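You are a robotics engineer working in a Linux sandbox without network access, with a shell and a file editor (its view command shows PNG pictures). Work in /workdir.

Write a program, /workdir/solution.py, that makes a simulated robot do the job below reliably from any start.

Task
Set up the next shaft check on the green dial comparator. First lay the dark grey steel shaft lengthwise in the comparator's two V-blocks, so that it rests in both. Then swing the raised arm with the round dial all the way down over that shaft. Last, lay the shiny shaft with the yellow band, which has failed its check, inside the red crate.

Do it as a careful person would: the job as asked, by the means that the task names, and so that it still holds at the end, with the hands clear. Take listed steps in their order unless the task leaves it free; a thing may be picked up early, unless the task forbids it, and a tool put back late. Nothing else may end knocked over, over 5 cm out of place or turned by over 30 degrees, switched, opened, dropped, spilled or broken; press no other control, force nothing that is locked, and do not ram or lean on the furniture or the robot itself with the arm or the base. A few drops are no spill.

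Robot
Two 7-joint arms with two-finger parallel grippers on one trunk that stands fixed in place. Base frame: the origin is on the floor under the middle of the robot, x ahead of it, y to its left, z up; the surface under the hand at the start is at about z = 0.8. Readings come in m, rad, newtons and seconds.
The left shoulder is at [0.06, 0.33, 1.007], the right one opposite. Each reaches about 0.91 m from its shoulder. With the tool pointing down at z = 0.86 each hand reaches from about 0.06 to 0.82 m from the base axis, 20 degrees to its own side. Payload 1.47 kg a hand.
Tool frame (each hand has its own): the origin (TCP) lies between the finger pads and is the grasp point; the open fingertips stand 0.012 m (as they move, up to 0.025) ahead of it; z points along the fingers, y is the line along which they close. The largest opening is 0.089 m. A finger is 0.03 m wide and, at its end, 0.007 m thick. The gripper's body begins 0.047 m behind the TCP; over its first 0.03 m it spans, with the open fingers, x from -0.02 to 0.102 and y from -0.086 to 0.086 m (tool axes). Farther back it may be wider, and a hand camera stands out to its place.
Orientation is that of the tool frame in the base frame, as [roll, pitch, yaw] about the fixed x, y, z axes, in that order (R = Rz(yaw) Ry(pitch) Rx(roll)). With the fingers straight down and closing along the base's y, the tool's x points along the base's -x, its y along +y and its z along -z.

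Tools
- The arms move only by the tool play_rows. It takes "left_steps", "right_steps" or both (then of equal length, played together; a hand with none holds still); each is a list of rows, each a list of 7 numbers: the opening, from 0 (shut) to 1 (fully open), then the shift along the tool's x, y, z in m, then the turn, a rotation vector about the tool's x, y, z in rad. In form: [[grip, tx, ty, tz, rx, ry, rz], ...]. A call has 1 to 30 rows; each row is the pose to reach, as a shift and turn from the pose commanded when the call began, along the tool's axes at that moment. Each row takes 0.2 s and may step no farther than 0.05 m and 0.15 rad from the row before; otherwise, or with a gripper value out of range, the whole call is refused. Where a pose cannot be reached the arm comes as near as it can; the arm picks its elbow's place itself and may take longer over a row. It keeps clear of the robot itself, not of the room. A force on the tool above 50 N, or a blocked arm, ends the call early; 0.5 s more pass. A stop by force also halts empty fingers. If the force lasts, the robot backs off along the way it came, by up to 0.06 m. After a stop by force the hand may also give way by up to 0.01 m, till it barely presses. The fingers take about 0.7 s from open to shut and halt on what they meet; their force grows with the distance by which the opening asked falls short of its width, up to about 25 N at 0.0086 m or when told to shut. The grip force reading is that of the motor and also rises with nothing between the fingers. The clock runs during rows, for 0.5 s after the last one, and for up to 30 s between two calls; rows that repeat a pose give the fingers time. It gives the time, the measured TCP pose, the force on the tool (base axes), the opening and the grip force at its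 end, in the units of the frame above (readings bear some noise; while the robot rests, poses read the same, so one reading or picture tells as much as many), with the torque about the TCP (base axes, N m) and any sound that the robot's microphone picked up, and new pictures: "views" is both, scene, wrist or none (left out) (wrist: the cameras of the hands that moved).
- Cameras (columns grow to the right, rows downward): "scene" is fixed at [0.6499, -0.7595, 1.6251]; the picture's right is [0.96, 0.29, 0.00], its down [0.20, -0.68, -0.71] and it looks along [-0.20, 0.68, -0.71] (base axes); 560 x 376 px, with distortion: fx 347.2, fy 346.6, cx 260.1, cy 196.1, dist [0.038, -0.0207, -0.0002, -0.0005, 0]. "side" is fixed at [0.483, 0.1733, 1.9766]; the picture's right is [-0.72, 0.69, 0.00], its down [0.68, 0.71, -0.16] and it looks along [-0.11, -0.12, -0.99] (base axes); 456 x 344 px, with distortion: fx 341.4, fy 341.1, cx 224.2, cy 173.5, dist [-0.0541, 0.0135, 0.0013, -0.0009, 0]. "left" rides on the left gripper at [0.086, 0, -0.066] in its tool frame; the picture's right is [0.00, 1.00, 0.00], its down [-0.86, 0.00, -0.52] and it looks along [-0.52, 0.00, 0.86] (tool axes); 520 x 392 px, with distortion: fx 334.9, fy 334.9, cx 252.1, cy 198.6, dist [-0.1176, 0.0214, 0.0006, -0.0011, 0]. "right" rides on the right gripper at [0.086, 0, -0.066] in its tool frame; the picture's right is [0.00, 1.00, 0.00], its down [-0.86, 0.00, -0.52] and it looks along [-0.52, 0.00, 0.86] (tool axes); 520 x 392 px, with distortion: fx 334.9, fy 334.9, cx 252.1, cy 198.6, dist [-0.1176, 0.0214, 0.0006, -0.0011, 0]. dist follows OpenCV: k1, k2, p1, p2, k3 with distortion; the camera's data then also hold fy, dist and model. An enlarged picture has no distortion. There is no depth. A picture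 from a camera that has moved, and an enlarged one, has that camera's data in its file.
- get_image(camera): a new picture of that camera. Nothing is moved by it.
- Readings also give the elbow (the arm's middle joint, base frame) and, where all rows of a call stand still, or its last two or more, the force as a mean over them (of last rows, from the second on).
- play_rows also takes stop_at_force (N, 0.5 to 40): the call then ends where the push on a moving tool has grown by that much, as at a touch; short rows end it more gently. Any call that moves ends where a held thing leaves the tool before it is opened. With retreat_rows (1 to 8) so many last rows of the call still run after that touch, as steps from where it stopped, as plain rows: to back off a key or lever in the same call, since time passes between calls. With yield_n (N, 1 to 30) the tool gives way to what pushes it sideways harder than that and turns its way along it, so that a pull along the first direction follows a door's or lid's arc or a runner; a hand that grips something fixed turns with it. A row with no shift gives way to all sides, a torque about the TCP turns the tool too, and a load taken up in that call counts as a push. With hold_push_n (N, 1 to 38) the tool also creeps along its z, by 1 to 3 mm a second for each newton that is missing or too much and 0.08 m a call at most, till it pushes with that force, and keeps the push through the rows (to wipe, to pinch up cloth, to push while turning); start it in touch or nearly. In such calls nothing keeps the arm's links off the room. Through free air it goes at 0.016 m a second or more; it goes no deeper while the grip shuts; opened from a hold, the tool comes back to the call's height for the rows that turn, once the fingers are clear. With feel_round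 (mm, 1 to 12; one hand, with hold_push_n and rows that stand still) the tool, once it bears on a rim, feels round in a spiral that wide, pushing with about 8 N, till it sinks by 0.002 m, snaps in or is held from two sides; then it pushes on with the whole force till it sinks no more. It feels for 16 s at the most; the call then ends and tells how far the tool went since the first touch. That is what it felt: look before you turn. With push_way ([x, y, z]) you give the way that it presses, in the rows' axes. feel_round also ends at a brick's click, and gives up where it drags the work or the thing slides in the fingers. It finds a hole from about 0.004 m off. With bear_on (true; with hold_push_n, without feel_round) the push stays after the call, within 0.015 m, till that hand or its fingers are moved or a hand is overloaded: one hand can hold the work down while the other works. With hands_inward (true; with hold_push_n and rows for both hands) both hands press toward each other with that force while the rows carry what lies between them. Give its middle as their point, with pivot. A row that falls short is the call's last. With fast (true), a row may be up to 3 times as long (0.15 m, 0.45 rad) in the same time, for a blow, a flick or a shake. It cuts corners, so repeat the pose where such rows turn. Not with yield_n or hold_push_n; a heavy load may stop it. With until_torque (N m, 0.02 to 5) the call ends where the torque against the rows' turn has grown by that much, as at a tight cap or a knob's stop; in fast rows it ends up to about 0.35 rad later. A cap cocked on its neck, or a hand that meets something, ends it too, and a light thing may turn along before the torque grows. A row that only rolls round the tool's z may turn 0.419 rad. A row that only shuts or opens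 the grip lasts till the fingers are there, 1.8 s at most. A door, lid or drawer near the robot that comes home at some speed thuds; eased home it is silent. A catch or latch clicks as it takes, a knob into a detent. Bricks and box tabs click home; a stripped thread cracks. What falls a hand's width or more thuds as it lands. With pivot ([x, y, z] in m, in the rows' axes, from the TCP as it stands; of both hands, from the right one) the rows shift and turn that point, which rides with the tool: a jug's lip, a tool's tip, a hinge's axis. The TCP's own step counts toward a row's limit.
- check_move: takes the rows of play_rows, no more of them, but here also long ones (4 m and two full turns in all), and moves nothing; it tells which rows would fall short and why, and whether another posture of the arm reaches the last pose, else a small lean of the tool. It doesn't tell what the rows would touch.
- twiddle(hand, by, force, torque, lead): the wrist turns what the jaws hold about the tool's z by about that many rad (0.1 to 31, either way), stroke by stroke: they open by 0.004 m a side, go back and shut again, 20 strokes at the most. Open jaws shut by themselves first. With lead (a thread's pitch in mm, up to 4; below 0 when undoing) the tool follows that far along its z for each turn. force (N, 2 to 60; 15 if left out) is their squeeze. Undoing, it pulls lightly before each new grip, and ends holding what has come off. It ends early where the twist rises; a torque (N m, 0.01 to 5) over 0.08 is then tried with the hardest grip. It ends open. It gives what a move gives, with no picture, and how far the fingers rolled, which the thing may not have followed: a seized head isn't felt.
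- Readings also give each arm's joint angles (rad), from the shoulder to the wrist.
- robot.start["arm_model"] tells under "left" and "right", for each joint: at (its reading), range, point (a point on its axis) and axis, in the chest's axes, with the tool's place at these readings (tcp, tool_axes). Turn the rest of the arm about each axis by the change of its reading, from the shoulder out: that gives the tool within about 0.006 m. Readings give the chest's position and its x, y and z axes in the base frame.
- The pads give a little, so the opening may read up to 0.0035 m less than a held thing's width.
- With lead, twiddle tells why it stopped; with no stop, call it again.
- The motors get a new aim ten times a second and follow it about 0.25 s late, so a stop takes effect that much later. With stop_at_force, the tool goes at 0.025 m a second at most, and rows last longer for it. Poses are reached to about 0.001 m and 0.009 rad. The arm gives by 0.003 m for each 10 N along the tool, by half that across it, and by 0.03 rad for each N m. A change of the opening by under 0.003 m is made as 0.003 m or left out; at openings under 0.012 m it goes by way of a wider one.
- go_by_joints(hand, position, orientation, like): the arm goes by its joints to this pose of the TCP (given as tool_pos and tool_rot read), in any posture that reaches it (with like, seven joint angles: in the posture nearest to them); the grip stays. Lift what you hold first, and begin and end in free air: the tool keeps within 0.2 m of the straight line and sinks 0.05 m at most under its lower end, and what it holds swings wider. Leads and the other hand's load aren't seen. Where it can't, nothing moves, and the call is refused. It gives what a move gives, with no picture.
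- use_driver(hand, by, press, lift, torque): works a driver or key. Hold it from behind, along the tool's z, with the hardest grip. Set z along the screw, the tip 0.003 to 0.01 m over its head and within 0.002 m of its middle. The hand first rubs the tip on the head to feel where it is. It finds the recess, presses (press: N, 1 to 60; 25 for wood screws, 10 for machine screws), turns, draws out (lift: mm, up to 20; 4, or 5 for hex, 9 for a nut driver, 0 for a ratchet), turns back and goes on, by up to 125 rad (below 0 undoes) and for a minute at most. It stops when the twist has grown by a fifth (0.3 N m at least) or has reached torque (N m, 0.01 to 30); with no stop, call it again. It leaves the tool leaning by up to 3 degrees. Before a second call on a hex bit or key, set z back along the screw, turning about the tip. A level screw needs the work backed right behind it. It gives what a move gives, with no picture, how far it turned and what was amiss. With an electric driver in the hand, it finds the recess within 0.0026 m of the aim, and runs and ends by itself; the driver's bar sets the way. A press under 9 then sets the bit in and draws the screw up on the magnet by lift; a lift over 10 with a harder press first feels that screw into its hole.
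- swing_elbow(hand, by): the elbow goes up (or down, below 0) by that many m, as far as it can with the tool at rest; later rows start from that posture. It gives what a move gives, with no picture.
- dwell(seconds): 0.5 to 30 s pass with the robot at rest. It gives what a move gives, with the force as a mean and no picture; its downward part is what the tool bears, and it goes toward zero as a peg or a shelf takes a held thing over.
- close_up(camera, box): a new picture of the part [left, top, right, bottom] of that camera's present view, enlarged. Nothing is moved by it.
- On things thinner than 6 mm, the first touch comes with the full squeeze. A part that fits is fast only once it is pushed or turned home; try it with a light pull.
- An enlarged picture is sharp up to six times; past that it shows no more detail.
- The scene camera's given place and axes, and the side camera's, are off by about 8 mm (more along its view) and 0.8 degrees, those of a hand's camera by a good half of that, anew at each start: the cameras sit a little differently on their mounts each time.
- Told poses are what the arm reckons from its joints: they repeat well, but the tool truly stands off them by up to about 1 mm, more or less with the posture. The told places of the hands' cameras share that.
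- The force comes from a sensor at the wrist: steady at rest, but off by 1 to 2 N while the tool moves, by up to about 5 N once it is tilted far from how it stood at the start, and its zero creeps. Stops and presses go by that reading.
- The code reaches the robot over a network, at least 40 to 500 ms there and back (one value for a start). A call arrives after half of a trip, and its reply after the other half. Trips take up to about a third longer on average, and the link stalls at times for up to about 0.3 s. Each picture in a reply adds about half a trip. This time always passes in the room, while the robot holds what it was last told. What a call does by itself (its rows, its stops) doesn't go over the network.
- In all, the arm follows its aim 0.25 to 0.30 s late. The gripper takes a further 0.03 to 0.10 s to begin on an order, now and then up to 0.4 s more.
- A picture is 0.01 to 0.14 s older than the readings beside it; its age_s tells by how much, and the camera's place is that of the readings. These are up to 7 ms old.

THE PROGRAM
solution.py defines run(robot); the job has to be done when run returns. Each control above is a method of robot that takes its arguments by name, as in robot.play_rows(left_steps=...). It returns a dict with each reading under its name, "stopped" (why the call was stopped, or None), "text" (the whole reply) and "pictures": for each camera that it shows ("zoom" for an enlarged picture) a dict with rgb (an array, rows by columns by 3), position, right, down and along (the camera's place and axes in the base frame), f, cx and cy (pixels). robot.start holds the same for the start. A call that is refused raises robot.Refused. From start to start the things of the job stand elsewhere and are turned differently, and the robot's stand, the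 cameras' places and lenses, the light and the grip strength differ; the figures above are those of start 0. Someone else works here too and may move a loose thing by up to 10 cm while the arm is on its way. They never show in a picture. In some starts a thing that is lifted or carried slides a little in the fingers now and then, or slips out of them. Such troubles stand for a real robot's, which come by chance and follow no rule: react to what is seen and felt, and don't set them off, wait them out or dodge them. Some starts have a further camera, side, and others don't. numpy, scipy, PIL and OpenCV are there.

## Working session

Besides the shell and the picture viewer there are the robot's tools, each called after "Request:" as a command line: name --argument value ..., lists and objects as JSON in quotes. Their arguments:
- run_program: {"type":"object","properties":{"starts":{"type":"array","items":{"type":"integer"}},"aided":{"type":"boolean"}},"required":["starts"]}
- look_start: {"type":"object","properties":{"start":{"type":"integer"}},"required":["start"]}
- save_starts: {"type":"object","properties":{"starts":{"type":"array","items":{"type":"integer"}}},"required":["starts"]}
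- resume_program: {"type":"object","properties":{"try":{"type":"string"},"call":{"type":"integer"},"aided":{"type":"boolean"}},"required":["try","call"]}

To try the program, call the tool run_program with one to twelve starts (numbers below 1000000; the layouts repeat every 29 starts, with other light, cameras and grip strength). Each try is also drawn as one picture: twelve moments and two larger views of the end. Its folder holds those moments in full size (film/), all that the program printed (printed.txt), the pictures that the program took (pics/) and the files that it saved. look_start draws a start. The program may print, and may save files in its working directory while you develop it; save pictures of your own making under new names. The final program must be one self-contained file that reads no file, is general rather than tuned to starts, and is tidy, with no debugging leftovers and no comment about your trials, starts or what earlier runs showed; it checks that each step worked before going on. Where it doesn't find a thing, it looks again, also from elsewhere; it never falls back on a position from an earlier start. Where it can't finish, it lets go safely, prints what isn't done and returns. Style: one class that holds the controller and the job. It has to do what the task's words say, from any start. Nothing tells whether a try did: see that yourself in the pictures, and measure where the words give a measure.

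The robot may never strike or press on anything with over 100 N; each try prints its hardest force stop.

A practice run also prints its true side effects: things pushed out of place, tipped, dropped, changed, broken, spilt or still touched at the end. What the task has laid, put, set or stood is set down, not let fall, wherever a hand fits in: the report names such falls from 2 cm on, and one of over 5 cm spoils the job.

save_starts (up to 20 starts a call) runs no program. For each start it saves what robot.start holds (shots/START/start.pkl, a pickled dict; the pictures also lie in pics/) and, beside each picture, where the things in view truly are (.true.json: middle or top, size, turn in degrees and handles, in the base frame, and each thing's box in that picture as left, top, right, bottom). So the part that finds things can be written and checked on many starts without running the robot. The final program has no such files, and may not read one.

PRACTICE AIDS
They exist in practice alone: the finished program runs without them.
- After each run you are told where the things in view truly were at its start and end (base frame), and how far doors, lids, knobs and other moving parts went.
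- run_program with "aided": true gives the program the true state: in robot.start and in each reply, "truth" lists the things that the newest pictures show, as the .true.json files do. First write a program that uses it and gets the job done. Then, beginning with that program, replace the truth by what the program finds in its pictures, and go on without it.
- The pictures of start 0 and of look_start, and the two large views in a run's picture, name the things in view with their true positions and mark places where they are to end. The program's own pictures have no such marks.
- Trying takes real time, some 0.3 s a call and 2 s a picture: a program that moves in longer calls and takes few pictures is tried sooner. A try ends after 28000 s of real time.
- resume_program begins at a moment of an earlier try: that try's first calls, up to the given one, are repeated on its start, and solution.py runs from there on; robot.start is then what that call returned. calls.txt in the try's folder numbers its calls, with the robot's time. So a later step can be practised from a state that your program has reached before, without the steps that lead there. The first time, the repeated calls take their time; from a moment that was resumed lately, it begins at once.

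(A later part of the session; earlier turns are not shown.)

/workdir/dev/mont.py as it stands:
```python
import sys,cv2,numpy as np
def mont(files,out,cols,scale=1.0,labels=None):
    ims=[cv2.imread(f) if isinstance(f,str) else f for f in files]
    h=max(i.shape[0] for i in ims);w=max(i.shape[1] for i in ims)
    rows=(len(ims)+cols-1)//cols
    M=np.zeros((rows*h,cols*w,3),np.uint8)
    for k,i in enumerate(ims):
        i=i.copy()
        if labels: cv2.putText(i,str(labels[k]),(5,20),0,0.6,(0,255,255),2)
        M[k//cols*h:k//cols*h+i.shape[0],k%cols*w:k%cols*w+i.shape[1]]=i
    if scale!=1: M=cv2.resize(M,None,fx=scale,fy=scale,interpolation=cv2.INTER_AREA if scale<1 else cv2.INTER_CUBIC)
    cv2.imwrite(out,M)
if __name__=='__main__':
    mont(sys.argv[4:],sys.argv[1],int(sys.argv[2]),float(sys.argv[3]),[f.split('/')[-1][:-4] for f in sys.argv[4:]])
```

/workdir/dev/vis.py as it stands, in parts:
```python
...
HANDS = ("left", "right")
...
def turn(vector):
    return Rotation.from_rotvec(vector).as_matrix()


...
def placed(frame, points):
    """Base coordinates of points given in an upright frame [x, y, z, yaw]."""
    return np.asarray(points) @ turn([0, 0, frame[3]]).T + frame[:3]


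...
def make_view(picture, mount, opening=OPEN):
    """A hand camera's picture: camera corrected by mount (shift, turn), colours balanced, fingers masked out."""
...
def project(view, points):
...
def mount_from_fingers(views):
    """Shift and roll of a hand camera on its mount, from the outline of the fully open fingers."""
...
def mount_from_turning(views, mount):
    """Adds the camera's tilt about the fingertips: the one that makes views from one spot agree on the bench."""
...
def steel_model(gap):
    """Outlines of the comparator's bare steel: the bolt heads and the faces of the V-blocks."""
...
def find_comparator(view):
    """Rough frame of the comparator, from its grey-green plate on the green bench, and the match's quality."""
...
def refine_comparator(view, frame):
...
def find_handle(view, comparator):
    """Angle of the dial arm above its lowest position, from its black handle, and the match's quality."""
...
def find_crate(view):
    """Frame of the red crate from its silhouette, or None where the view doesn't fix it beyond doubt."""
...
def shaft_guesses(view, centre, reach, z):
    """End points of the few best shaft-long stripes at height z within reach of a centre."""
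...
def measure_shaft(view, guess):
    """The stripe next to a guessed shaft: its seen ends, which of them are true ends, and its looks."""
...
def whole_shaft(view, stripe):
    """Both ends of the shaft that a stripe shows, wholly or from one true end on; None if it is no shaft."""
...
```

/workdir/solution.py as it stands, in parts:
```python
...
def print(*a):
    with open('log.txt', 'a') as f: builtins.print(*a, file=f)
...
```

Request:
run_program --starts '[10,35,1005,20007,300018,41]' --aided true

```text
start 10: the program ran to its end; ended at 104 s after 65 calls; force stops 0; side effects: none; picture: runs/007_start10/film.png
truly, at the start (base frame, m): dark steel shaft middle [0.489, -0.182, 0.805], turned 75.0 degrees; V-blocks of the comparator top [0.575, -0.18, 0.852], turned -90.0 degrees; dial arm middle [0.666, -0.184, 0.976], turned to 75.0 degrees (shut 0.0, open 100.0); yellow-marked steel shaft middle [0.313, -0.307, 0.805], turned 107.0 degrees; red reject crate top [0.373, 0.168, 0.814], turned 84.0 degrees; reject crate middle [0.373, 0.168, 0.837], turned 84.0 degrees; 8 mm GO ring gauge middle [0.535, 0.015, 0.805], turned -103.0 degrees; 10 mm GO ring gauge middle [0.535, 0.095, 0.805], turned -78.0 degrees; dial plunger middle [0.613, -0.18, 0.975], slid to -0.0 (shut 0.0, open 0.008); dial needle middle [0.665, -0.18, 1.001], turned to -0.1 degrees (shut 0.0, open 576.0); lid of the gauge case middle [0.679, 0.05, 0.824], turned to -0.0 degrees (shut 0.0, open 105.0); wooden gauge case middle [0.68, 0.05, 0.81], turned -90.0 degrees; steel shaft middle [0.651, 0.244, 0.805], turned 180.0 degrees; steel shaft middle [0.659, 0.254, 0.805], turned 180.0 degrees
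truly, at the end (base frame, m): dark steel shaft middle [0.575, -0.179, 0.857], turned 90.0 degrees; V-blocks of the comparator top [0.575, -0.18, 0.852], turned -90.0 degrees; dial arm middle [0.588, -0.184, 0.925], turned to -0.0 degrees (shut 0.0, open 100.0); yellow-marked steel shaft middle [0.373, 0.168, 0.819], turned 109.0 degrees; red reject crate top [0.373, 0.168, 0.814], turned 84.0 degrees; reject crate middle [0.373, 0.168, 0.837], turned 84.0 degrees; 10 mm GO ring gauge middle [0.535, 0.095, 0.805], turned -78.0 degrees; 8 mm GO ring gauge middle [0.535, 0.015, 0.805], turned -103.0 degrees; lid of the gauge case middle [0.679, 0.05, 0.824], turned to -0.0 degrees (shut 0.0, open 105.0); wooden gauge case middle [0.68, 0.05, 0.81], turned -90.0 degrees; steel shaft middle [0.651, 0.244, 0.805], turned 180.0 degrees; steel shaft middle [0.659, 0.254, 0.805], turned 180.0 degrees; steel shaft middle [0.647, 0.275, 0.805], turned 180.0 degrees; red-marked steel shaft middle [0.662, 0.265, 0.805], turned 180.0 degrees; steel shaft middle [0.648, 0.295, 0.805], turned 180.0 degrees; steel shaft middle [0.662, 0.285, 0.805], turned 180.0 degrees
truly, parts that move: dial arm turns from 0 (shut) to 100 (open) degrees: 75 at the start, -0 to 75.4 on the way, -0 at the end; dial plunger slides from 0 (shut) to 8 (open) mm: -0 at the start, -0 to 2.5 on the way, 2.5 at the end; dial needle turns from 0 (shut) to 576 (open) degrees: -0.1 at the start, -0.1 to -0.1 on the way, -0.1 at the end; lid of the gauge case turns from 0 (shut) to 105 (open) degrees: -0 at the start, -0 to -0 on the way, -0 at the end; sliding jaw of the caliper slides from 0 (shut) to 130 (open) mm: 20 at the start, 20 to 20 on the way, 20 at the end

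start 35: the program ran to its end; ended at 129 s after 67 calls; force stops 0; side effects: none; picture: runs/007_start35/film.png
truly, at the start (base frame, m): dark steel shaft middle [0.459, -0.303, 0.805], turned -80.0 degrees; V-blocks of the comparator top [0.575, -0.13, 0.852], turned -90.0 degrees; dial arm middle [0.666, -0.134, 0.976], turned to 75.0 degrees (shut 0.0, open 100.0); yellow-marked steel shaft middle [0.235, -0.139, 0.805], turned 83.0 degrees; red reject crate top [0.371, 0.337, 0.814], turned 106.0 degrees; dial plunger middle [0.613, -0.13, 0.975], slid to -0.0 (shut 0.0, open 0.008); dial needle middle [0.665, -0.13, 1.001], turned to -0.1 degrees (shut 0.0, open 576.0); 8 mm GO ring gauge middle [0.535, 0.065, 0.805], turned -103.0 degrees; 10 mm GO ring gauge middle [0.535, 0.145, 0.805], turned -78.0 degrees; reject crate middle [0.371, 0.337, 0.837], turned 106.0 degrees
truly, at the end (base frame, m): dark steel shaft middle [0.575, -0.128, 0.857], turned -90.0 degrees; V-blocks of the comparator top [0.575, -0.13, 0.852], turned -90.0 degrees; dial arm middle [0.588, -0.134, 0.925], turned to -0.0 degrees (shut 0.0, open 100.0); yellow-marked steel shaft middle [0.371, 0.337, 0.819], turned 131.0 degrees; red reject crate top [0.371, 0.337, 0.814], turned 106.0 degrees; reject crate middle [0.371, 0.337, 0.837], turned 106.0 degrees; 10 mm GO ring gauge middle [0.535, 0.145, 0.805], turned -78.0 degrees; steel shaft middle [0.651, 0.294, 0.805], turned 180.0 degrees; steel shaft middle [0.647, 0.325, 0.805], turned 180.0 degrees; 8 mm GO ring gauge middle [0.535, 0.065, 0.805], turned -103.0 degrees; steel shaft middle [0.648, 0.345, 0.805], turned 180.0 degrees; steel shaft middle [0.647, 0.356, 0.805], turned 180.0 degrees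; steel shaft middle [0.659, 0.304, 0.805], turned 180.0 degrees; red-marked steel shaft middle [0.662, 0.315, 0.805], turned 180.0 degrees; steel shaft middle [0.662, 0.335, 0.805], turned 180.0 degrees; lid of the gauge case middle [0.679, 0.1, 0.824], turned to -0.0 degrees (shut 0.0, open 105.0)
truly, parts that move: dial arm turns from 0 (shut) to 100 (open) degrees: 75 at the start, -0 to 75.8 on the way, -0 at the end; dial plunger slides from 0 (shut) to 8 (open) mm: -0 at the start, -0 to 2.5 on the way, 2.5 at the end; dial needle turns from 0 (shut) to 576 (open) degrees: -0.1 at the start, -0.1 to 180.4 on the way, 180.4 at the end; sliding jaw of the caliper slides from 0 (shut) to 130 (open) mm: 20 at the start, 20 to 20 on the way, 20 at the end; lid of the gauge case turns from 0 (shut) to 105 (open) degrees: -0 at the start, -0 to -0 on the way, -0 at the end; right bench drawer slides from 0 (shut) to 340 (open) mm: 0 at the start, 0 to 0 on the way, 0 at the end; left bench drawer slides from 0 (shut) to 340 (open) mm: 0 at the start, 0 to 0 on the way, 0 at the end

start 1005: the program ran to its end; ended at 111 s after 66 calls; force stops 0; side effects: none; picture: runs/007_start1005/film.png
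truly, at the start (base frame, m): dark steel shaft middle [0.449, -0.112, 0.805], turned -104.0 degrees; V-blocks of the comparator top [0.575, -0.08, 0.852], turned -90.0 degrees; dial arm middle [0.666, -0.084, 0.976], turned to 75.0 degrees (shut 0.0, open 100.0); yellow-marked steel shaft middle [0.272, -0.158, 0.805], turned 62.0 degrees; red reject crate top [0.331, 0.255, 0.814], turned -70.0 degrees; dial plunger middle [0.613, -0.08, 0.975], slid to -0.0 (shut 0.0, open 0.008); reject crate middle [0.331, 0.255, 0.837], turned -70.0 degrees; 8 mm GO ring gauge middle [0.535, 0.115, 0.805], turned -103.0 degrees; dial needle middle [0.665, -0.08, 1.001], turned to -0.1 degrees (shut 0.0, open 576.0); 10 mm GO ring gauge middle [0.535, 0.195, 0.805], turned -78.0 degrees; lid of the gauge case middle [0.679, 0.15, 0.824], turned to -0.0 degrees (shut 0.0, open 105.0); wooden gauge case middle [0.68, 0.15, 0.81], turned -90.0 degrees
truly, at the end (base frame, m): dark steel shaft middle [0.575, -0.08, 0.857], turned -90.0 degrees; V-blocks of the comparator top [0.575, -0.08, 0.852], turned -90.0 degrees; dial arm middle [0.588, -0.084, 0.925], turned to -0.0 degrees (shut 0.0, open 100.0); yellow-marked steel shaft middle [0.332, 0.254, 0.819], turned 135.0 degrees; red reject crate top [0.331, 0.255, 0.814], turned -70.0 degrees; reject crate middle [0.331, 0.255, 0.837], turned -70.0 degrees; 10 mm GO ring gauge middle [0.535, 0.195, 0.805], turned -78.0 degrees; 8 mm GO ring gauge middle [0.535, 0.115, 0.805], turned -103.0 degrees; steel shaft middle [0.651, 0.344, 0.805], turned 180.0 degrees; steel shaft middle [0.647, 0.375, 0.805], turned 180.0 degrees; steel shaft middle [0.648, 0.395, 0.805], turned 180.0 degrees; steel shaft middle [0.659, 0.354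, 0.805], turned 180.0 degrees; steel shaft middle [0.647, 0.406, 0.805], turned 180.0 degrees; red-marked steel shaft middle [0.662, 0.365, 0.805], turned 180.0 degrees; steel shaft middle [0.662, 0.385, 0.805], turned 180.0 degrees
truly, parts that move: dial arm turns from 0 (shut) to 100 (open) degrees: 75 at the start, -0 to 75 on the way, -0 at the end; dial plunger slides from 0 (shut) to 8 (open) mm: -0 at the start, -0 to 2.5 on the way, 2.5 at the end; dial needle turns from 0 (shut) to 576 (open) degrees: -0.1 at the start, -0.1 to -0.1 on the way, -0.1 at the end; lid of the gauge case turns from 0 (shut) to 105 (open) degrees: -0 at the start, -0 to -0 on the way, -0 at the end; sliding jaw of the caliper slides from 0 (shut) to 130 (open) mm: 20 at the start, 20 to 20 on the way, 20 at the end; left bench drawer slides from 0 (shut) to 340 (open) mm: 0 at the start, 0 to 0 on the way, 0 at the end

start 20007: the program crashed; ended at 91 s after 49 calls; force stops 0; side effects: none; picture: runs/007_start20007/film.png
truly, at the start (base frame, m): dark steel shaft middle [0.292, -0.206, 0.805], turned -91.0 degrees; V-blocks of the comparator top [0.625, -0.13, 0.852], turned -90.0 degrees; dial arm middle [0.716, -0.134, 0.976], turned to 75.0 degrees (shut 0.0, open 100.0); yellow-marked steel shaft middle [0.546, -0.269, 0.805], turned -12.0 degrees; red reject crate top [0.412, 0.367, 0.814], turned 108.0 degrees; 8 mm GO ring gauge middle [0.585, 0.065, 0.805], turned -103.0 degrees; dial plunger middle [0.663, -0.13, 0.975], slid to -0.0 (shut 0.0, open 0.008); 10 mm GO ring gauge middle [0.585, 0.145, 0.805], turned -78.0 degrees; reject crate middle [0.412, 0.367, 0.837], turned 108.0 degrees; lid of the gauge case middle [0.729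, 0.1, 0.824], turned to -0.0 degrees (shut 0.0, open 105.0); wooden gauge case middle [0.73, 0.1, 0.81], turned -90.0 degrees
truly, at the end (base frame, m): dark steel shaft middle [0.625, -0.13, 0.857], turned -90.0 degrees; V-blocks of the comparator top [0.625, -0.13, 0.852], turned -90.0 degrees; dial arm middle [0.638, -0.134, 0.925], turned to -0.0 degrees (shut 0.0, open 100.0); yellow-marked steel shaft middle [0.546, -0.269, 0.805], turned -12.0 degrees; red reject crate top [0.412, 0.367, 0.814], turned 108.0 degrees; 8 mm GO ring gauge middle [0.585, 0.065, 0.805], turned -103.0 degrees; 10 mm GO ring gauge middle [0.585, 0.145, 0.805], turned -78.0 degrees; lid of the gauge case middle [0.729, 0.1, 0.824], turned to -0.0 degrees (shut 0.0, open 105.0); wooden gauge case middle [0.73, 0.1, 0.81], turned -90.0 degrees; sliding jaw of the caliper middle [0.825, -0.054, 0.805], slid to 0.02 (shut 0.0, open 0.13); vernier caliper middle [0.815, -0.098, 0.804], turned -90.0 degrees
truly, parts that move: dial arm turns from 0 (shut) to 100 (open) degrees: 75 at the start, -0 to 75.7 on the way, -0 at the end; dial plunger slides from 0 (shut) to 8 (open) mm: -0 at the start, -0 to 2.5 on the way, 2.5 at the end; lid of the gauge case turns from 0 (shut) to 105 (open) degrees: -0 at the start, -0 to -0 on the way, -0 at the end; dial needle turns from 0 (shut) to 576 (open) degrees: -0.1 at the start, -0.1 to 180.4 on the way, 180.4 at the end; sliding jaw of the caliper slides from 0 (shut) to 130 (open) mm: 20 at the start, 20 to 20 on the way, 20 at the end
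Traceback (most recent call last):
  File "solution.py", line 190, in run
    s.pick(h, YL, SG[h] * np.pi)
    ~~~~~~^^^^^^^^^^^^^^^^^^^^^^
  File "solution.py", line 91, in pick
    s.go(h, np.r_[c[:2], 0.88], np.r_[c[:2], 0.84], grip=0.036)
    ~~~~^^^^^^^^^^^^^^^^^^^^^^^^^^^^^^^^^^^^^^^^^^^^^^^^^^^^^^^
  File "solution.py", line 68, in go
    rep = s.upd(s.r.play_rows(**{h + '_steps': [[float(x) for x in r] for r in rows]}, **kw))
                ~~~~~~~~~~~~~^^^^^^^^^^^^^^^^^^^^^^^^^^^^^^^^^^^^^^^^^^^^^^^^^^^^^^^^^^^^^^^
Refused: row 1 steps farther than a row can; nothing moved

start 300018: the program ran to its end; ended at 120 s after 66 calls; force stops 0; side effects: none; picture: runs/007_start300018/film.png
truly, at the start (base frame, m): dark steel shaft middle [0.432, -0.41, 0.805], turned -37.0 degrees; V-blocks of the comparator top [0.625, -0.18, 0.852], turned -90.0 degrees; dial arm middle [0.716, -0.184, 0.976], turned to 75.0 degrees (shut 0.0, open 100.0); yellow-marked steel shaft middle [0.475, -0.142, 0.805], turned 53.0 degrees; red reject crate top [0.402, 0.192, 0.814], turned 112.0 degrees; reject crate middle [0.402, 0.192, 0.837], turned 112.0 degrees; 8 mm GO ring gauge middle [0.585, 0.015, 0.805], turned -103.0 degrees; 10 mm GO ring gauge middle [0.585, 0.095, 0.805], turned -78.0 degrees; dial plunger middle [0.663, -0.18, 0.975], slid to -0.0 (shut 0.0, open 0.008)
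truly, at the end (base frame, m): dark steel shaft middle [0.625, -0.181, 0.857], turned -90.0 degrees; V-blocks of the comparator top [0.625, -0.18, 0.852], turned -90.0 degrees; dial arm middle [0.638, -0.184, 0.925], turned to -0.0 degrees (shut 0.0, open 100.0); yellow-marked steel shaft middle [0.403, 0.191, 0.819], turned 137.0 degrees; red reject crate top [0.402, 0.192, 0.814], turned 112.0 degrees; reject crate middle [0.402, 0.192, 0.837], turned 112.0 degrees; 10 mm GO ring gauge middle [0.585, 0.095, 0.805], turned -78.0 degrees; 8 mm GO ring gauge middle [0.585, 0.015, 0.805], turned -103.0 degrees
truly, parts that move: dial arm turns from 0 (shut) to 100 (open) degrees: 75 at the start, 0 to 75 on the way, -0 at the end; dial plunger slides from 0 (shut) to 8 (open) mm: -0 at the start, -0 to 2.5 on the way, 2.5 at the end; dial needle turns from 0 (shut) to 576 (open) degrees: -0.1 at the start, -0.1 to 180.4 on the way, 180.4 at the end; sliding jaw of the caliper slides from 0 (shut) to 130 (open) mm: 20 at the start, 20 to 20 on the way, 20 at the end; lid of the gauge case turns from 0 (shut) to 105 (open) degrees: -0 at the start, -0 to -0 on the way, -0 at the end

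start 41: the program ran to its end; ended at 108 s after 66 calls; force stops 0; side effects: none; picture: runs/007_start41/film.png
truly, at the start (base frame, m): dark steel shaft middle [0.387, -0.063, 0.805], turned -65.0 degrees; V-blocks of the comparator top [0.575, -0.13, 0.852], turned -90.0 degrees; dial arm middle [0.666, -0.134, 0.976], turned to 75.0 degrees (shut 0.0, open 100.0); yellow-marked steel shaft middle [0.232, -0.144, 0.805], turned 85.0 degrees; red reject crate top [0.333, 0.233, 0.814], turned -91.0 degrees; dial plunger middle [0.613, -0.13, 0.975], slid to -0.0 (shut 0.0, open 0.008); reject crate middle [0.333, 0.233, 0.837], turned -91.0 degrees; 10 mm GO ring gauge middle [0.535, 0.145, 0.805], turned -78.0 degrees; 8 mm GO ring gauge middle [0.535, 0.065, 0.805], turned -103.0 degrees
truly, at the end (base frame, m): dark steel shaft middle [0.575, -0.129, 0.857], turned -90.0 degrees; V-blocks of the comparator top [0.575, -0.13, 0.852], turned -90.0 degrees; dial arm middle [0.588, -0.134, 0.925], turned to -0.0 degrees (shut 0.0, open 100.0); yellow-marked steel shaft middle [0.333, 0.234, 0.819], turned 114.0 degrees; red reject crate top [0.333, 0.233, 0.814], turned -91.0 degrees; reject crate middle [0.333, 0.233, 0.837], turned -91.0 degrees; 10 mm GO ring gauge middle [0.535, 0.145, 0.805], turned -78.0 degrees; 8 mm GO ring gauge middle [0.535, 0.065, 0.805], turned -103.0 degrees; steel shaft middle [0.647, 0.325, 0.805], turned 180.0 degrees; steel shaft middle [0.651, 0.294, 0.805], turned 180.0 degrees; steel shaft middle [0.648, 0.345, 0.805], turned 180.0 degrees; steel shaft middle [0.647, 0.356, 0.805], turned 180.0 degrees; steel shaft middle [0.659, 0.304, 0.805], turned 180.0 degrees; red-marked steel shaft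 middle [0.662, 0.315, 0.805], turned 180.0 degrees; steel shaft middle [0.662, 0.335, 0.805], turned 180.0 degrees
truly, parts that move: dial arm turns from 0 (shut) to 100 (open) degrees: 75 at the start, -0 to 75 on the way, -0 at the end; dial plunger slides from 0 (shut) to 8 (open) mm: -0 at the start, -0 to 2.5 on the way, 2.5 at the end; dial needle turns from 0 (shut) to 576 (open) degrees: -0.1 at the start, -0.1 to -0.1 on the way, -0.1 at the end; sliding jaw of the caliper slides from 0 (shut) to 130 (open) mm: 20 at the start, 20 to 20 on the way, 20 at the end; lid of the gauge case turns from 0 (shut) to 105 (open) degrees: -0 at the start, -0 to -0 on the way, -0 at the end; left bench drawer slides from 0 (shut) to 340 (open) mm: 0 at the start, 0 to 0 on the way, 0 at the end
```

```bash
cd /workdir/dev; cat > t4.py <<'E'
from vis import *
import pickle,glob,time,sys
np.set_printoptions(suppress=True,linewidth=200)
def dang(a,b,per=180): return round((np.degrees(a)-b+per/2)%per-per/2,1)
mm=lambda x:(np.asarray(x)*1e3).round(1)
def shafts(v,T,c,reach,z):
    out=[]
    for g in shaft_guesses(v,c,reach,z):
        m=measure_shaft(v,g)
        e=m and whole_shaft(v,m)
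        if e is None: continue
        nm=min(('dark steel shaft','yellow-marked steel shaft'),key=lambda n:np.linalg.norm(e.mean(0)-T[n]['centre']))
        d=e[1]-e[0];hd=np.arctan2(*v['axes'][1::-1,1])
        out.append(f"{nm[0]}{mm(((e.mean(0)-T[nm]['centre'])@turn([0,0,hd]))[:2])} {dang(np.arctan2(d[1],d[0]),T[nm]['yaw'])} L{m['length']:.3f} c{m['cover']:.2f} a{m['alone']:.1f} b{m['band']:.2f} s{m['shade']:.2f}")
    return ' | '.join(out)
for d in sorted(glob.glob('../runs/007_*')):
    P=[]
    for f in sorted(glob.glob(d+'/*.pkl')):
        p=pickle.load(open(f,'rb'));st=p['state'];h=min(HANDS,key=lambda h:np.linalg.norm(p['position']-st[h+'_tool_pos']))
        P.append((f.split('_')[-1][:-4],h,p,st[h+'_grip_width'],st['T']))
    M={};print(d)
    for h in HANDS:
        vs=[make_view(p,np.zeros(6)) for t,hh,p,w,T in P if t=='round' and hh==h]
        m,q=mount_from_fingers(vs);M[h]=mount_from_turning(vs,m);print(' ',h,mm(M[h]),round(q,2),end='')
    print();pickle.dump(M,open(d+'/mounts.pk','wb'))
    for i,(t,h,p,w,T) in enumerate(P):
        v=make_view(p,M[h],w);V=T['V-blocks of the comparator']['top'];K=T['red reject crate'];o=[]
        if t=='round' and h=='right':
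            f,q=find_comparator(v);o+=['V',mm(f[:2]-V[:2]),round(q,2)]
            if i==4:o+=[shafts(v,T,v['place'],.4,.805)]
        if t=='inspect':
            f,q=refine_comparator(v,np.array([V[0]+.008,V[1]-.007,.8,.03]));a,aq=find_handle(v,f);o+=['V',mm(f[:2]-V[:2]),dang(f[3],0),round(q,2),np.degrees(a).round(1),round(aq,2)]
        if t in('nearK','overK','end') or (t=='round' and h=='left'):
            k=find_crate(v);o+=['K']+([None] if k is None else [mm(k[:2]-K['top'][:2]),dang(k[3],K['yaw'])])
        if t=='hover': o+=[shafts(v,T,v['place'],.25,.805)]
        if t=='end': o+=[shafts(v,T,K['top'],.06,.819)]
        if o: print('  ',t[:4],*o,end='\n' if i in (2,5) or t in('hover','end') else ';')
E
time python3 t4.py
```

```text
../runs/007_start10
  left [ 1.6 -1.8  7.1  1.6 -4.8 -1.8] 0.7  right [ 3.9 -5.1  0.7 -2.   4.8  0.4] 0.76
   roun K [-0.8 -1.1] 0.3;   roun K [-0.8 -0.4] 0.3;   roun K [-1.6 -0.3] 0.3
   roun V [-5.2  0.2] 0.8;   roun V [-4.2  1.1] 0.8 d[0.6 0.5] -0.4 L0.251 c1.00 a1.0 b0.00 s-0.02 | y[ 1.7 -0.3] -0.4 L0.208 c1.00 a1.0 b0.03 s0.17;   roun V [-5.1 -0.5] 0.78
   insp V [ 0.5 -4. ] -0.9 0.28 75.5 0.85;   hove d[-0.7  0.6] -0.2 L0.254 c1.00 a1.0 b0.06 s-0.06
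   insp V [-1. -2.] 0.5 0.25 76.0 0.87;   insp V [-0.5 -2.5] -0.1 0.23 0.5 0.74;   hove y[-1.3  0.2] -0.5 L0.253 c1.00 a1.0 b0.71 s0.21
   near K [ 0.4 -3.2] 0.1;   over K None;   end K [ 0.2 -1.5] 0.1 
../runs/007_start1005
  left [-2.2 -3.7 -9.3 -6.2  4.5  3.2] 0.74  right [ 4.6  2.   0.7 -7.1  3.9  2.1] 0.79
   roun K [-0.6 -1.5] 0.7;   roun K [ 0.4 -0.8] 0.4;   roun K [-0.  -0.6] 0.2
   roun V [-4.1 -0.7] 0.77;   roun V [-3.5 -1.2] 0.75 d[0.9 0.1] -0.2 L0.251 c1.00 a1.0 b0.02 s-0.06 | y[ 2.1 -1. ] -0.0 L0.253 c0.99 a1.0 b0.90 s0.21;   roun V [-5.5 -0.5] 0.64
   insp V [ 1.  -1.5] -0.5 0.27 75.5 0.8;   hove d[0.2 0.8] -0.2 L0.255 c1.00 a1.0 b0.05 s-0.06 | y[1.1 1.6] 0.4 L0.162 c1.00 a1.0 b0.03 s0.21
   insp V [ 1.  -1.5] -0.3 0.23 75.0 0.84;   insp V [-0.5 -1.5] -0.3 0.21 0.0 0.74;   hove y[-1.2 -1.3] 0.2 L0.255 c1.00 a1.0 b0.86 s0.29
   near K [-3.3  4.6] 0.5;   over K None;   end K [-2.5  2. ] 0.8 
../runs/007_start20007
  left [  2.4  -6.2   0.5 -18.1  -3.8   9. ] 0.58  right [-2.5  0.3  1.1 -6.  -3.3  2.8] 0.71
   roun K [-0.5  0.1] 0.1;   roun K [-0.5  0.1] 0.1;   roun K [-1.2 -0.2] 0.1
   roun V [-4.1 -0.5] 0.76;   roun V [-6.2  0.5] 0.73 d[ 1.8 -0.5] 0.2 L0.253 c1.00 a1.0 b0.05 s0.17 | y[ 0.7 -1.6] 0.1 L0.252 c1.00 a1.0 b0.51 s0.20;   roun V [-4.3 -2. ] 0.59
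   insp V [ 2.5 -2.5] -0.5 0.26 74.0 0.68;   hove d[-0.5 -0.1] 0.3 L0.253 c1.00 a1.0 b0.01 s0.16
   insp V [ 0. -3.] 0.5 0.25 75.0 0.7;   insp V [-0.5 -3. ] 0.5 0.23 1.0 0.68;   hove y[1.9 0.5] -0.1 L0.253 c0.97 a1.0 b0.66 s0.24
../runs/007_start300018
  left [-0.8  0.3 -0.  -9.2  2.1  9.6] 0.59  right [-0.3 -5.6 -6.1 -9.6  3.8  3.8] 0.74
   roun K [0.  1.7] -0.2;   roun K [0.7 1.9] -0.2;   roun K [-0.5  2.1] -0.2
   roun V [-2.1  1.1] 0.78;   roun V [-4.  -0.7] 0.76 d[ 0.4 -1. ] 0.1 L0.251 c1.00 a1.0 b0.01 s0.02 | y[-0.8 -1.1] -0.5 L0.253 c1.00 a1.0 b0.37 s0.22;   roun V [-2.7 -2.4] 0.72
   insp V [ 4.  -2.5] -0.9 0.23 74.0 0.69;   hove d[-1.3 -0.6] -0.3 L0.255 c0.99 a1.0 b0.02 s0.13
   insp V [ 4. -2.] -1.1 0.19 73.5 0.69;   insp V [ 3.  -2.5] -0.9 0.18 -4.5 0.6;   hove y[-1.3 -0.3] -0.5 L0.254 c1.00 a1.0 b0.78 s0.22 | d[ 1.3 24.3] -0.6 L0.252 c0.85 a0.0 b0.04 s-0.03 | d[35.  57.5] -14.0 L0.173 c0.75 a0.2 b0.07 s2.56
   near K [-2.5  3.2] -0.3;   over K None;   end K [-1.1 -0.7] -0.4 
../runs/007_start35
  left [-4.1 -0.2  2.8 -6.9  2.2 -1. ] 0.73  right [-3.1 -3.  -2.1 -6.6  2.5 -5.4] 0.77
   roun K [0.1 0.1] -0.3;   roun K [0.3 0.4] -0.2;   roun K [-0.3  0.3] -0.2
   roun V [-3.1 -2.7] 0.78;   roun V [-4.1 -3.4] 0.77 d[-0.6  1.7] 0.2 L0.251 c1.00 a1.0 b0.02 s-0.02;   roun V [-5.9 -4.8] 0.6
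   insp V [-0.5 -4.5] 0.5 0.3 74.5 0.75;   hove d[-2.1  0. ] 0.5 L0.252 c1.00 a1.0 b0.01 s0.12
   insp V [-1. -4.] 0.3 0.27 75.0 0.75;   insp V [-1.  -4.5] 0.5 0.21 1.0 0.68;   hove 
   near K [ 1.4 -2. ] -0.6;   over K None;   end K [ 0.7 -0.3] -0.2 y[  4.7 184.1] -40.7 L0.250 c0.93 a0.9 b0.02 s-1.25
../runs/007_start41
  left [-0.3  0.8  7.4 -5.9  0.2  7.6] 0.72  right [ 1.8 -0.8 -2.   3.1 10.9 15.4] 0.8
   roun K None;   roun K None;   roun K [1.1 1.1] 0.3
   roun V [-4.1 -1.5] 0.79;   roun V [-3.4 -5.2] 0.78 y[ 2.2 -0.2] -0.3 L0.251 c1.00 a1.0 b0.71 s0.75 | d[0.3 1.5] -0.0 L0.203 c1.00 a1.0 b0.03 s0.01;   roun V [-3.7 -3. ] 0.67
   insp V [ 1.5 -5. ] -0.9 0.24 74.0 0.77;   hove 
   insp V [-1.5 -4.5] 0.5 0.2 75.0 0.79;   insp V [-1.5 -4.5] -0.3 0.19 1.5 0.74;   hove y[-0.  -0.7] -0.2 L0.254 c0.89 a1.0 b0.48 s0.32
   near K [-0.1  2.6] -0.3;   over K None;   end K [ 0.2 -0.8] -0.1 
real	0m53.845s
user	0m51.447s
sys	0m6.017s
```

```bash
cd /workdir/dev; cat > d7.py <<'E'
from vis import *
import pickle,glob
from mont import mont
np.set_printoptions(suppress=True,linewidth=200,precision=3)
def get(s,tag,k=0):
    d=f'../runs/007_start{s}';f=sorted(glob.glob(f'{d}/*_{tag}.pkl'))[k];M=pickle.load(open(d+'/mounts.pk','rb'))
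    p=pickle.load(open(f,'rb'));st=p['state'];h=min(HANDS,key=lambda h:np.linalg.norm(p['position']-st[h+'_tool_pos']))
    v=make_view(p,M[h],st[h+'_grip_width']);v['rgb']=p['rgb'];return v,st['T']
def draw(im,v,P,col,k=1):
    cv2.polylines(im,[((project(v,P)*k+(k-1)/2)*16).astype(np.int32)],False,col,1,cv2.LINE_AA,4)
E
cat > t5.py <<'E'
from d7 import *
ims=[]
for s,tag,k,z,reach in [(35,'hover',1,.805,.25),(41,'hover',0,.805,.25),(10,'end',0,.819,.06)]:
    v,T=get(s,tag,k);im=v['rgb'][:,:,::-1].copy()
    for g in shaft_guesses(v,v['place'] if z<.81 else T['red reject crate']['top'],reach,z):
        m=measure_shaft(v,g);draw(im,v,np.linspace(*g,20),(255,0,0))
        if m: draw(im,v,np.linspace(*m['ends'],20),(0,0,255));print(s,{k:np.round(x,3).tolist() for k,x in m.items() if k in('length','cover','true_ends')})
    ims.append(im)
for s in [300018,41,35]:
    v,T=get(s,'inspect');f=np.array([*T['V-blocks of the comparator']['top'][:2],.8,0])
    im=cv2.resize(v['rgb'][:,:,::-1],None,fx=3,fy=3,interpolation=cv2.INTER_CUBIC)
    for P in placed(f,steel_model(0)[::2,:3]): cv2.circle(im,tuple((project(v,P)*3+1).round().astype(int).tolist()),1,(0,0,255),-1)
    c=(project(v,f[:3]+[.03,0,.03])*3).astype(int);ims.append(im[max(0,c[1]-330):c[1]+270,c[0]-280:c[0]+280])
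mont(ims,'o.png',3)
E
python3 t5.py
```

```text
Traceback (most recent call last):
  File "/workdir/dev/t5.py", line 7, in <module>
    if m: draw(im,v,np.linspace(*m['ends'],20),(0,0,255));print(s,{k:np.round(x,3).tolist() for k,x in m.items() if k in('length','cover','true_ends')})
                                                                     ~~~~~~~~^^^^^
numpy._core._exceptions._UFuncOutputCastingError: Cannot cast ufunc 'multiply' output from dtype('float64') to dtype('bool') with casting rule 'same_kind'
```

View /workdir/dev/o.png

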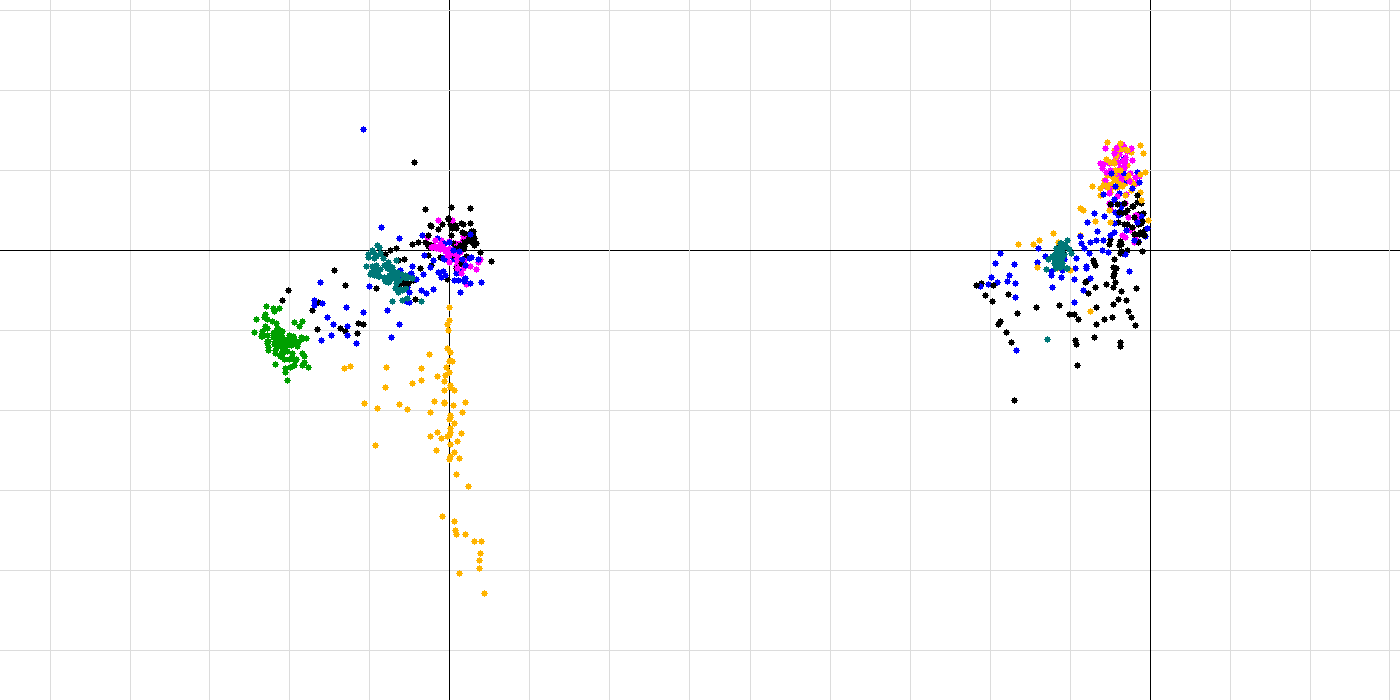

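```bash
cd /workdir/dev; rm o.png; sed -i 's/np.round(x,3)/np.round(np.array(x,float),3)/' t5.py; python3 t5.py
```

```text
35 {'true_ends': [1.0, 0.0], 'length': 0.286, 'cover': 0.934}
35 {'true_ends': [0.0, 0.0], 'length': 0.298, 'cover': 0.878}
35 {'true_ends': [0.0, 0.0], 'length': 0.137, 'cover': 0.784}
35 {'true_ends': [0.0, 0.0], 'length': 0.069, 'cover': 0.881}
41 {'true_ends': [1.0, 1.0], 'length': 0.219, 'cover': 0.996}
41 {'true_ends': [0.0, 1.0], 'length': 0.091, 'cover': 0.979}
41 {'true_ends': [0.0, 0.0], 'length': 0.102, 'cover': 0.966}
10 {'true_ends': [0.0, 0.0], 'length': 0.325, 'cover': 0.896}
10 {'true_ends': [1.0, 1.0], 'length': 0.14, 'cover': 0.995}
10 {'true_ends': [0.0, 0.0], 'length': 0.06, 'cover': 0.803}
10 {'true_ends': [0.0, 0.0], 'length': 0.076, 'cover': 0.831}
```

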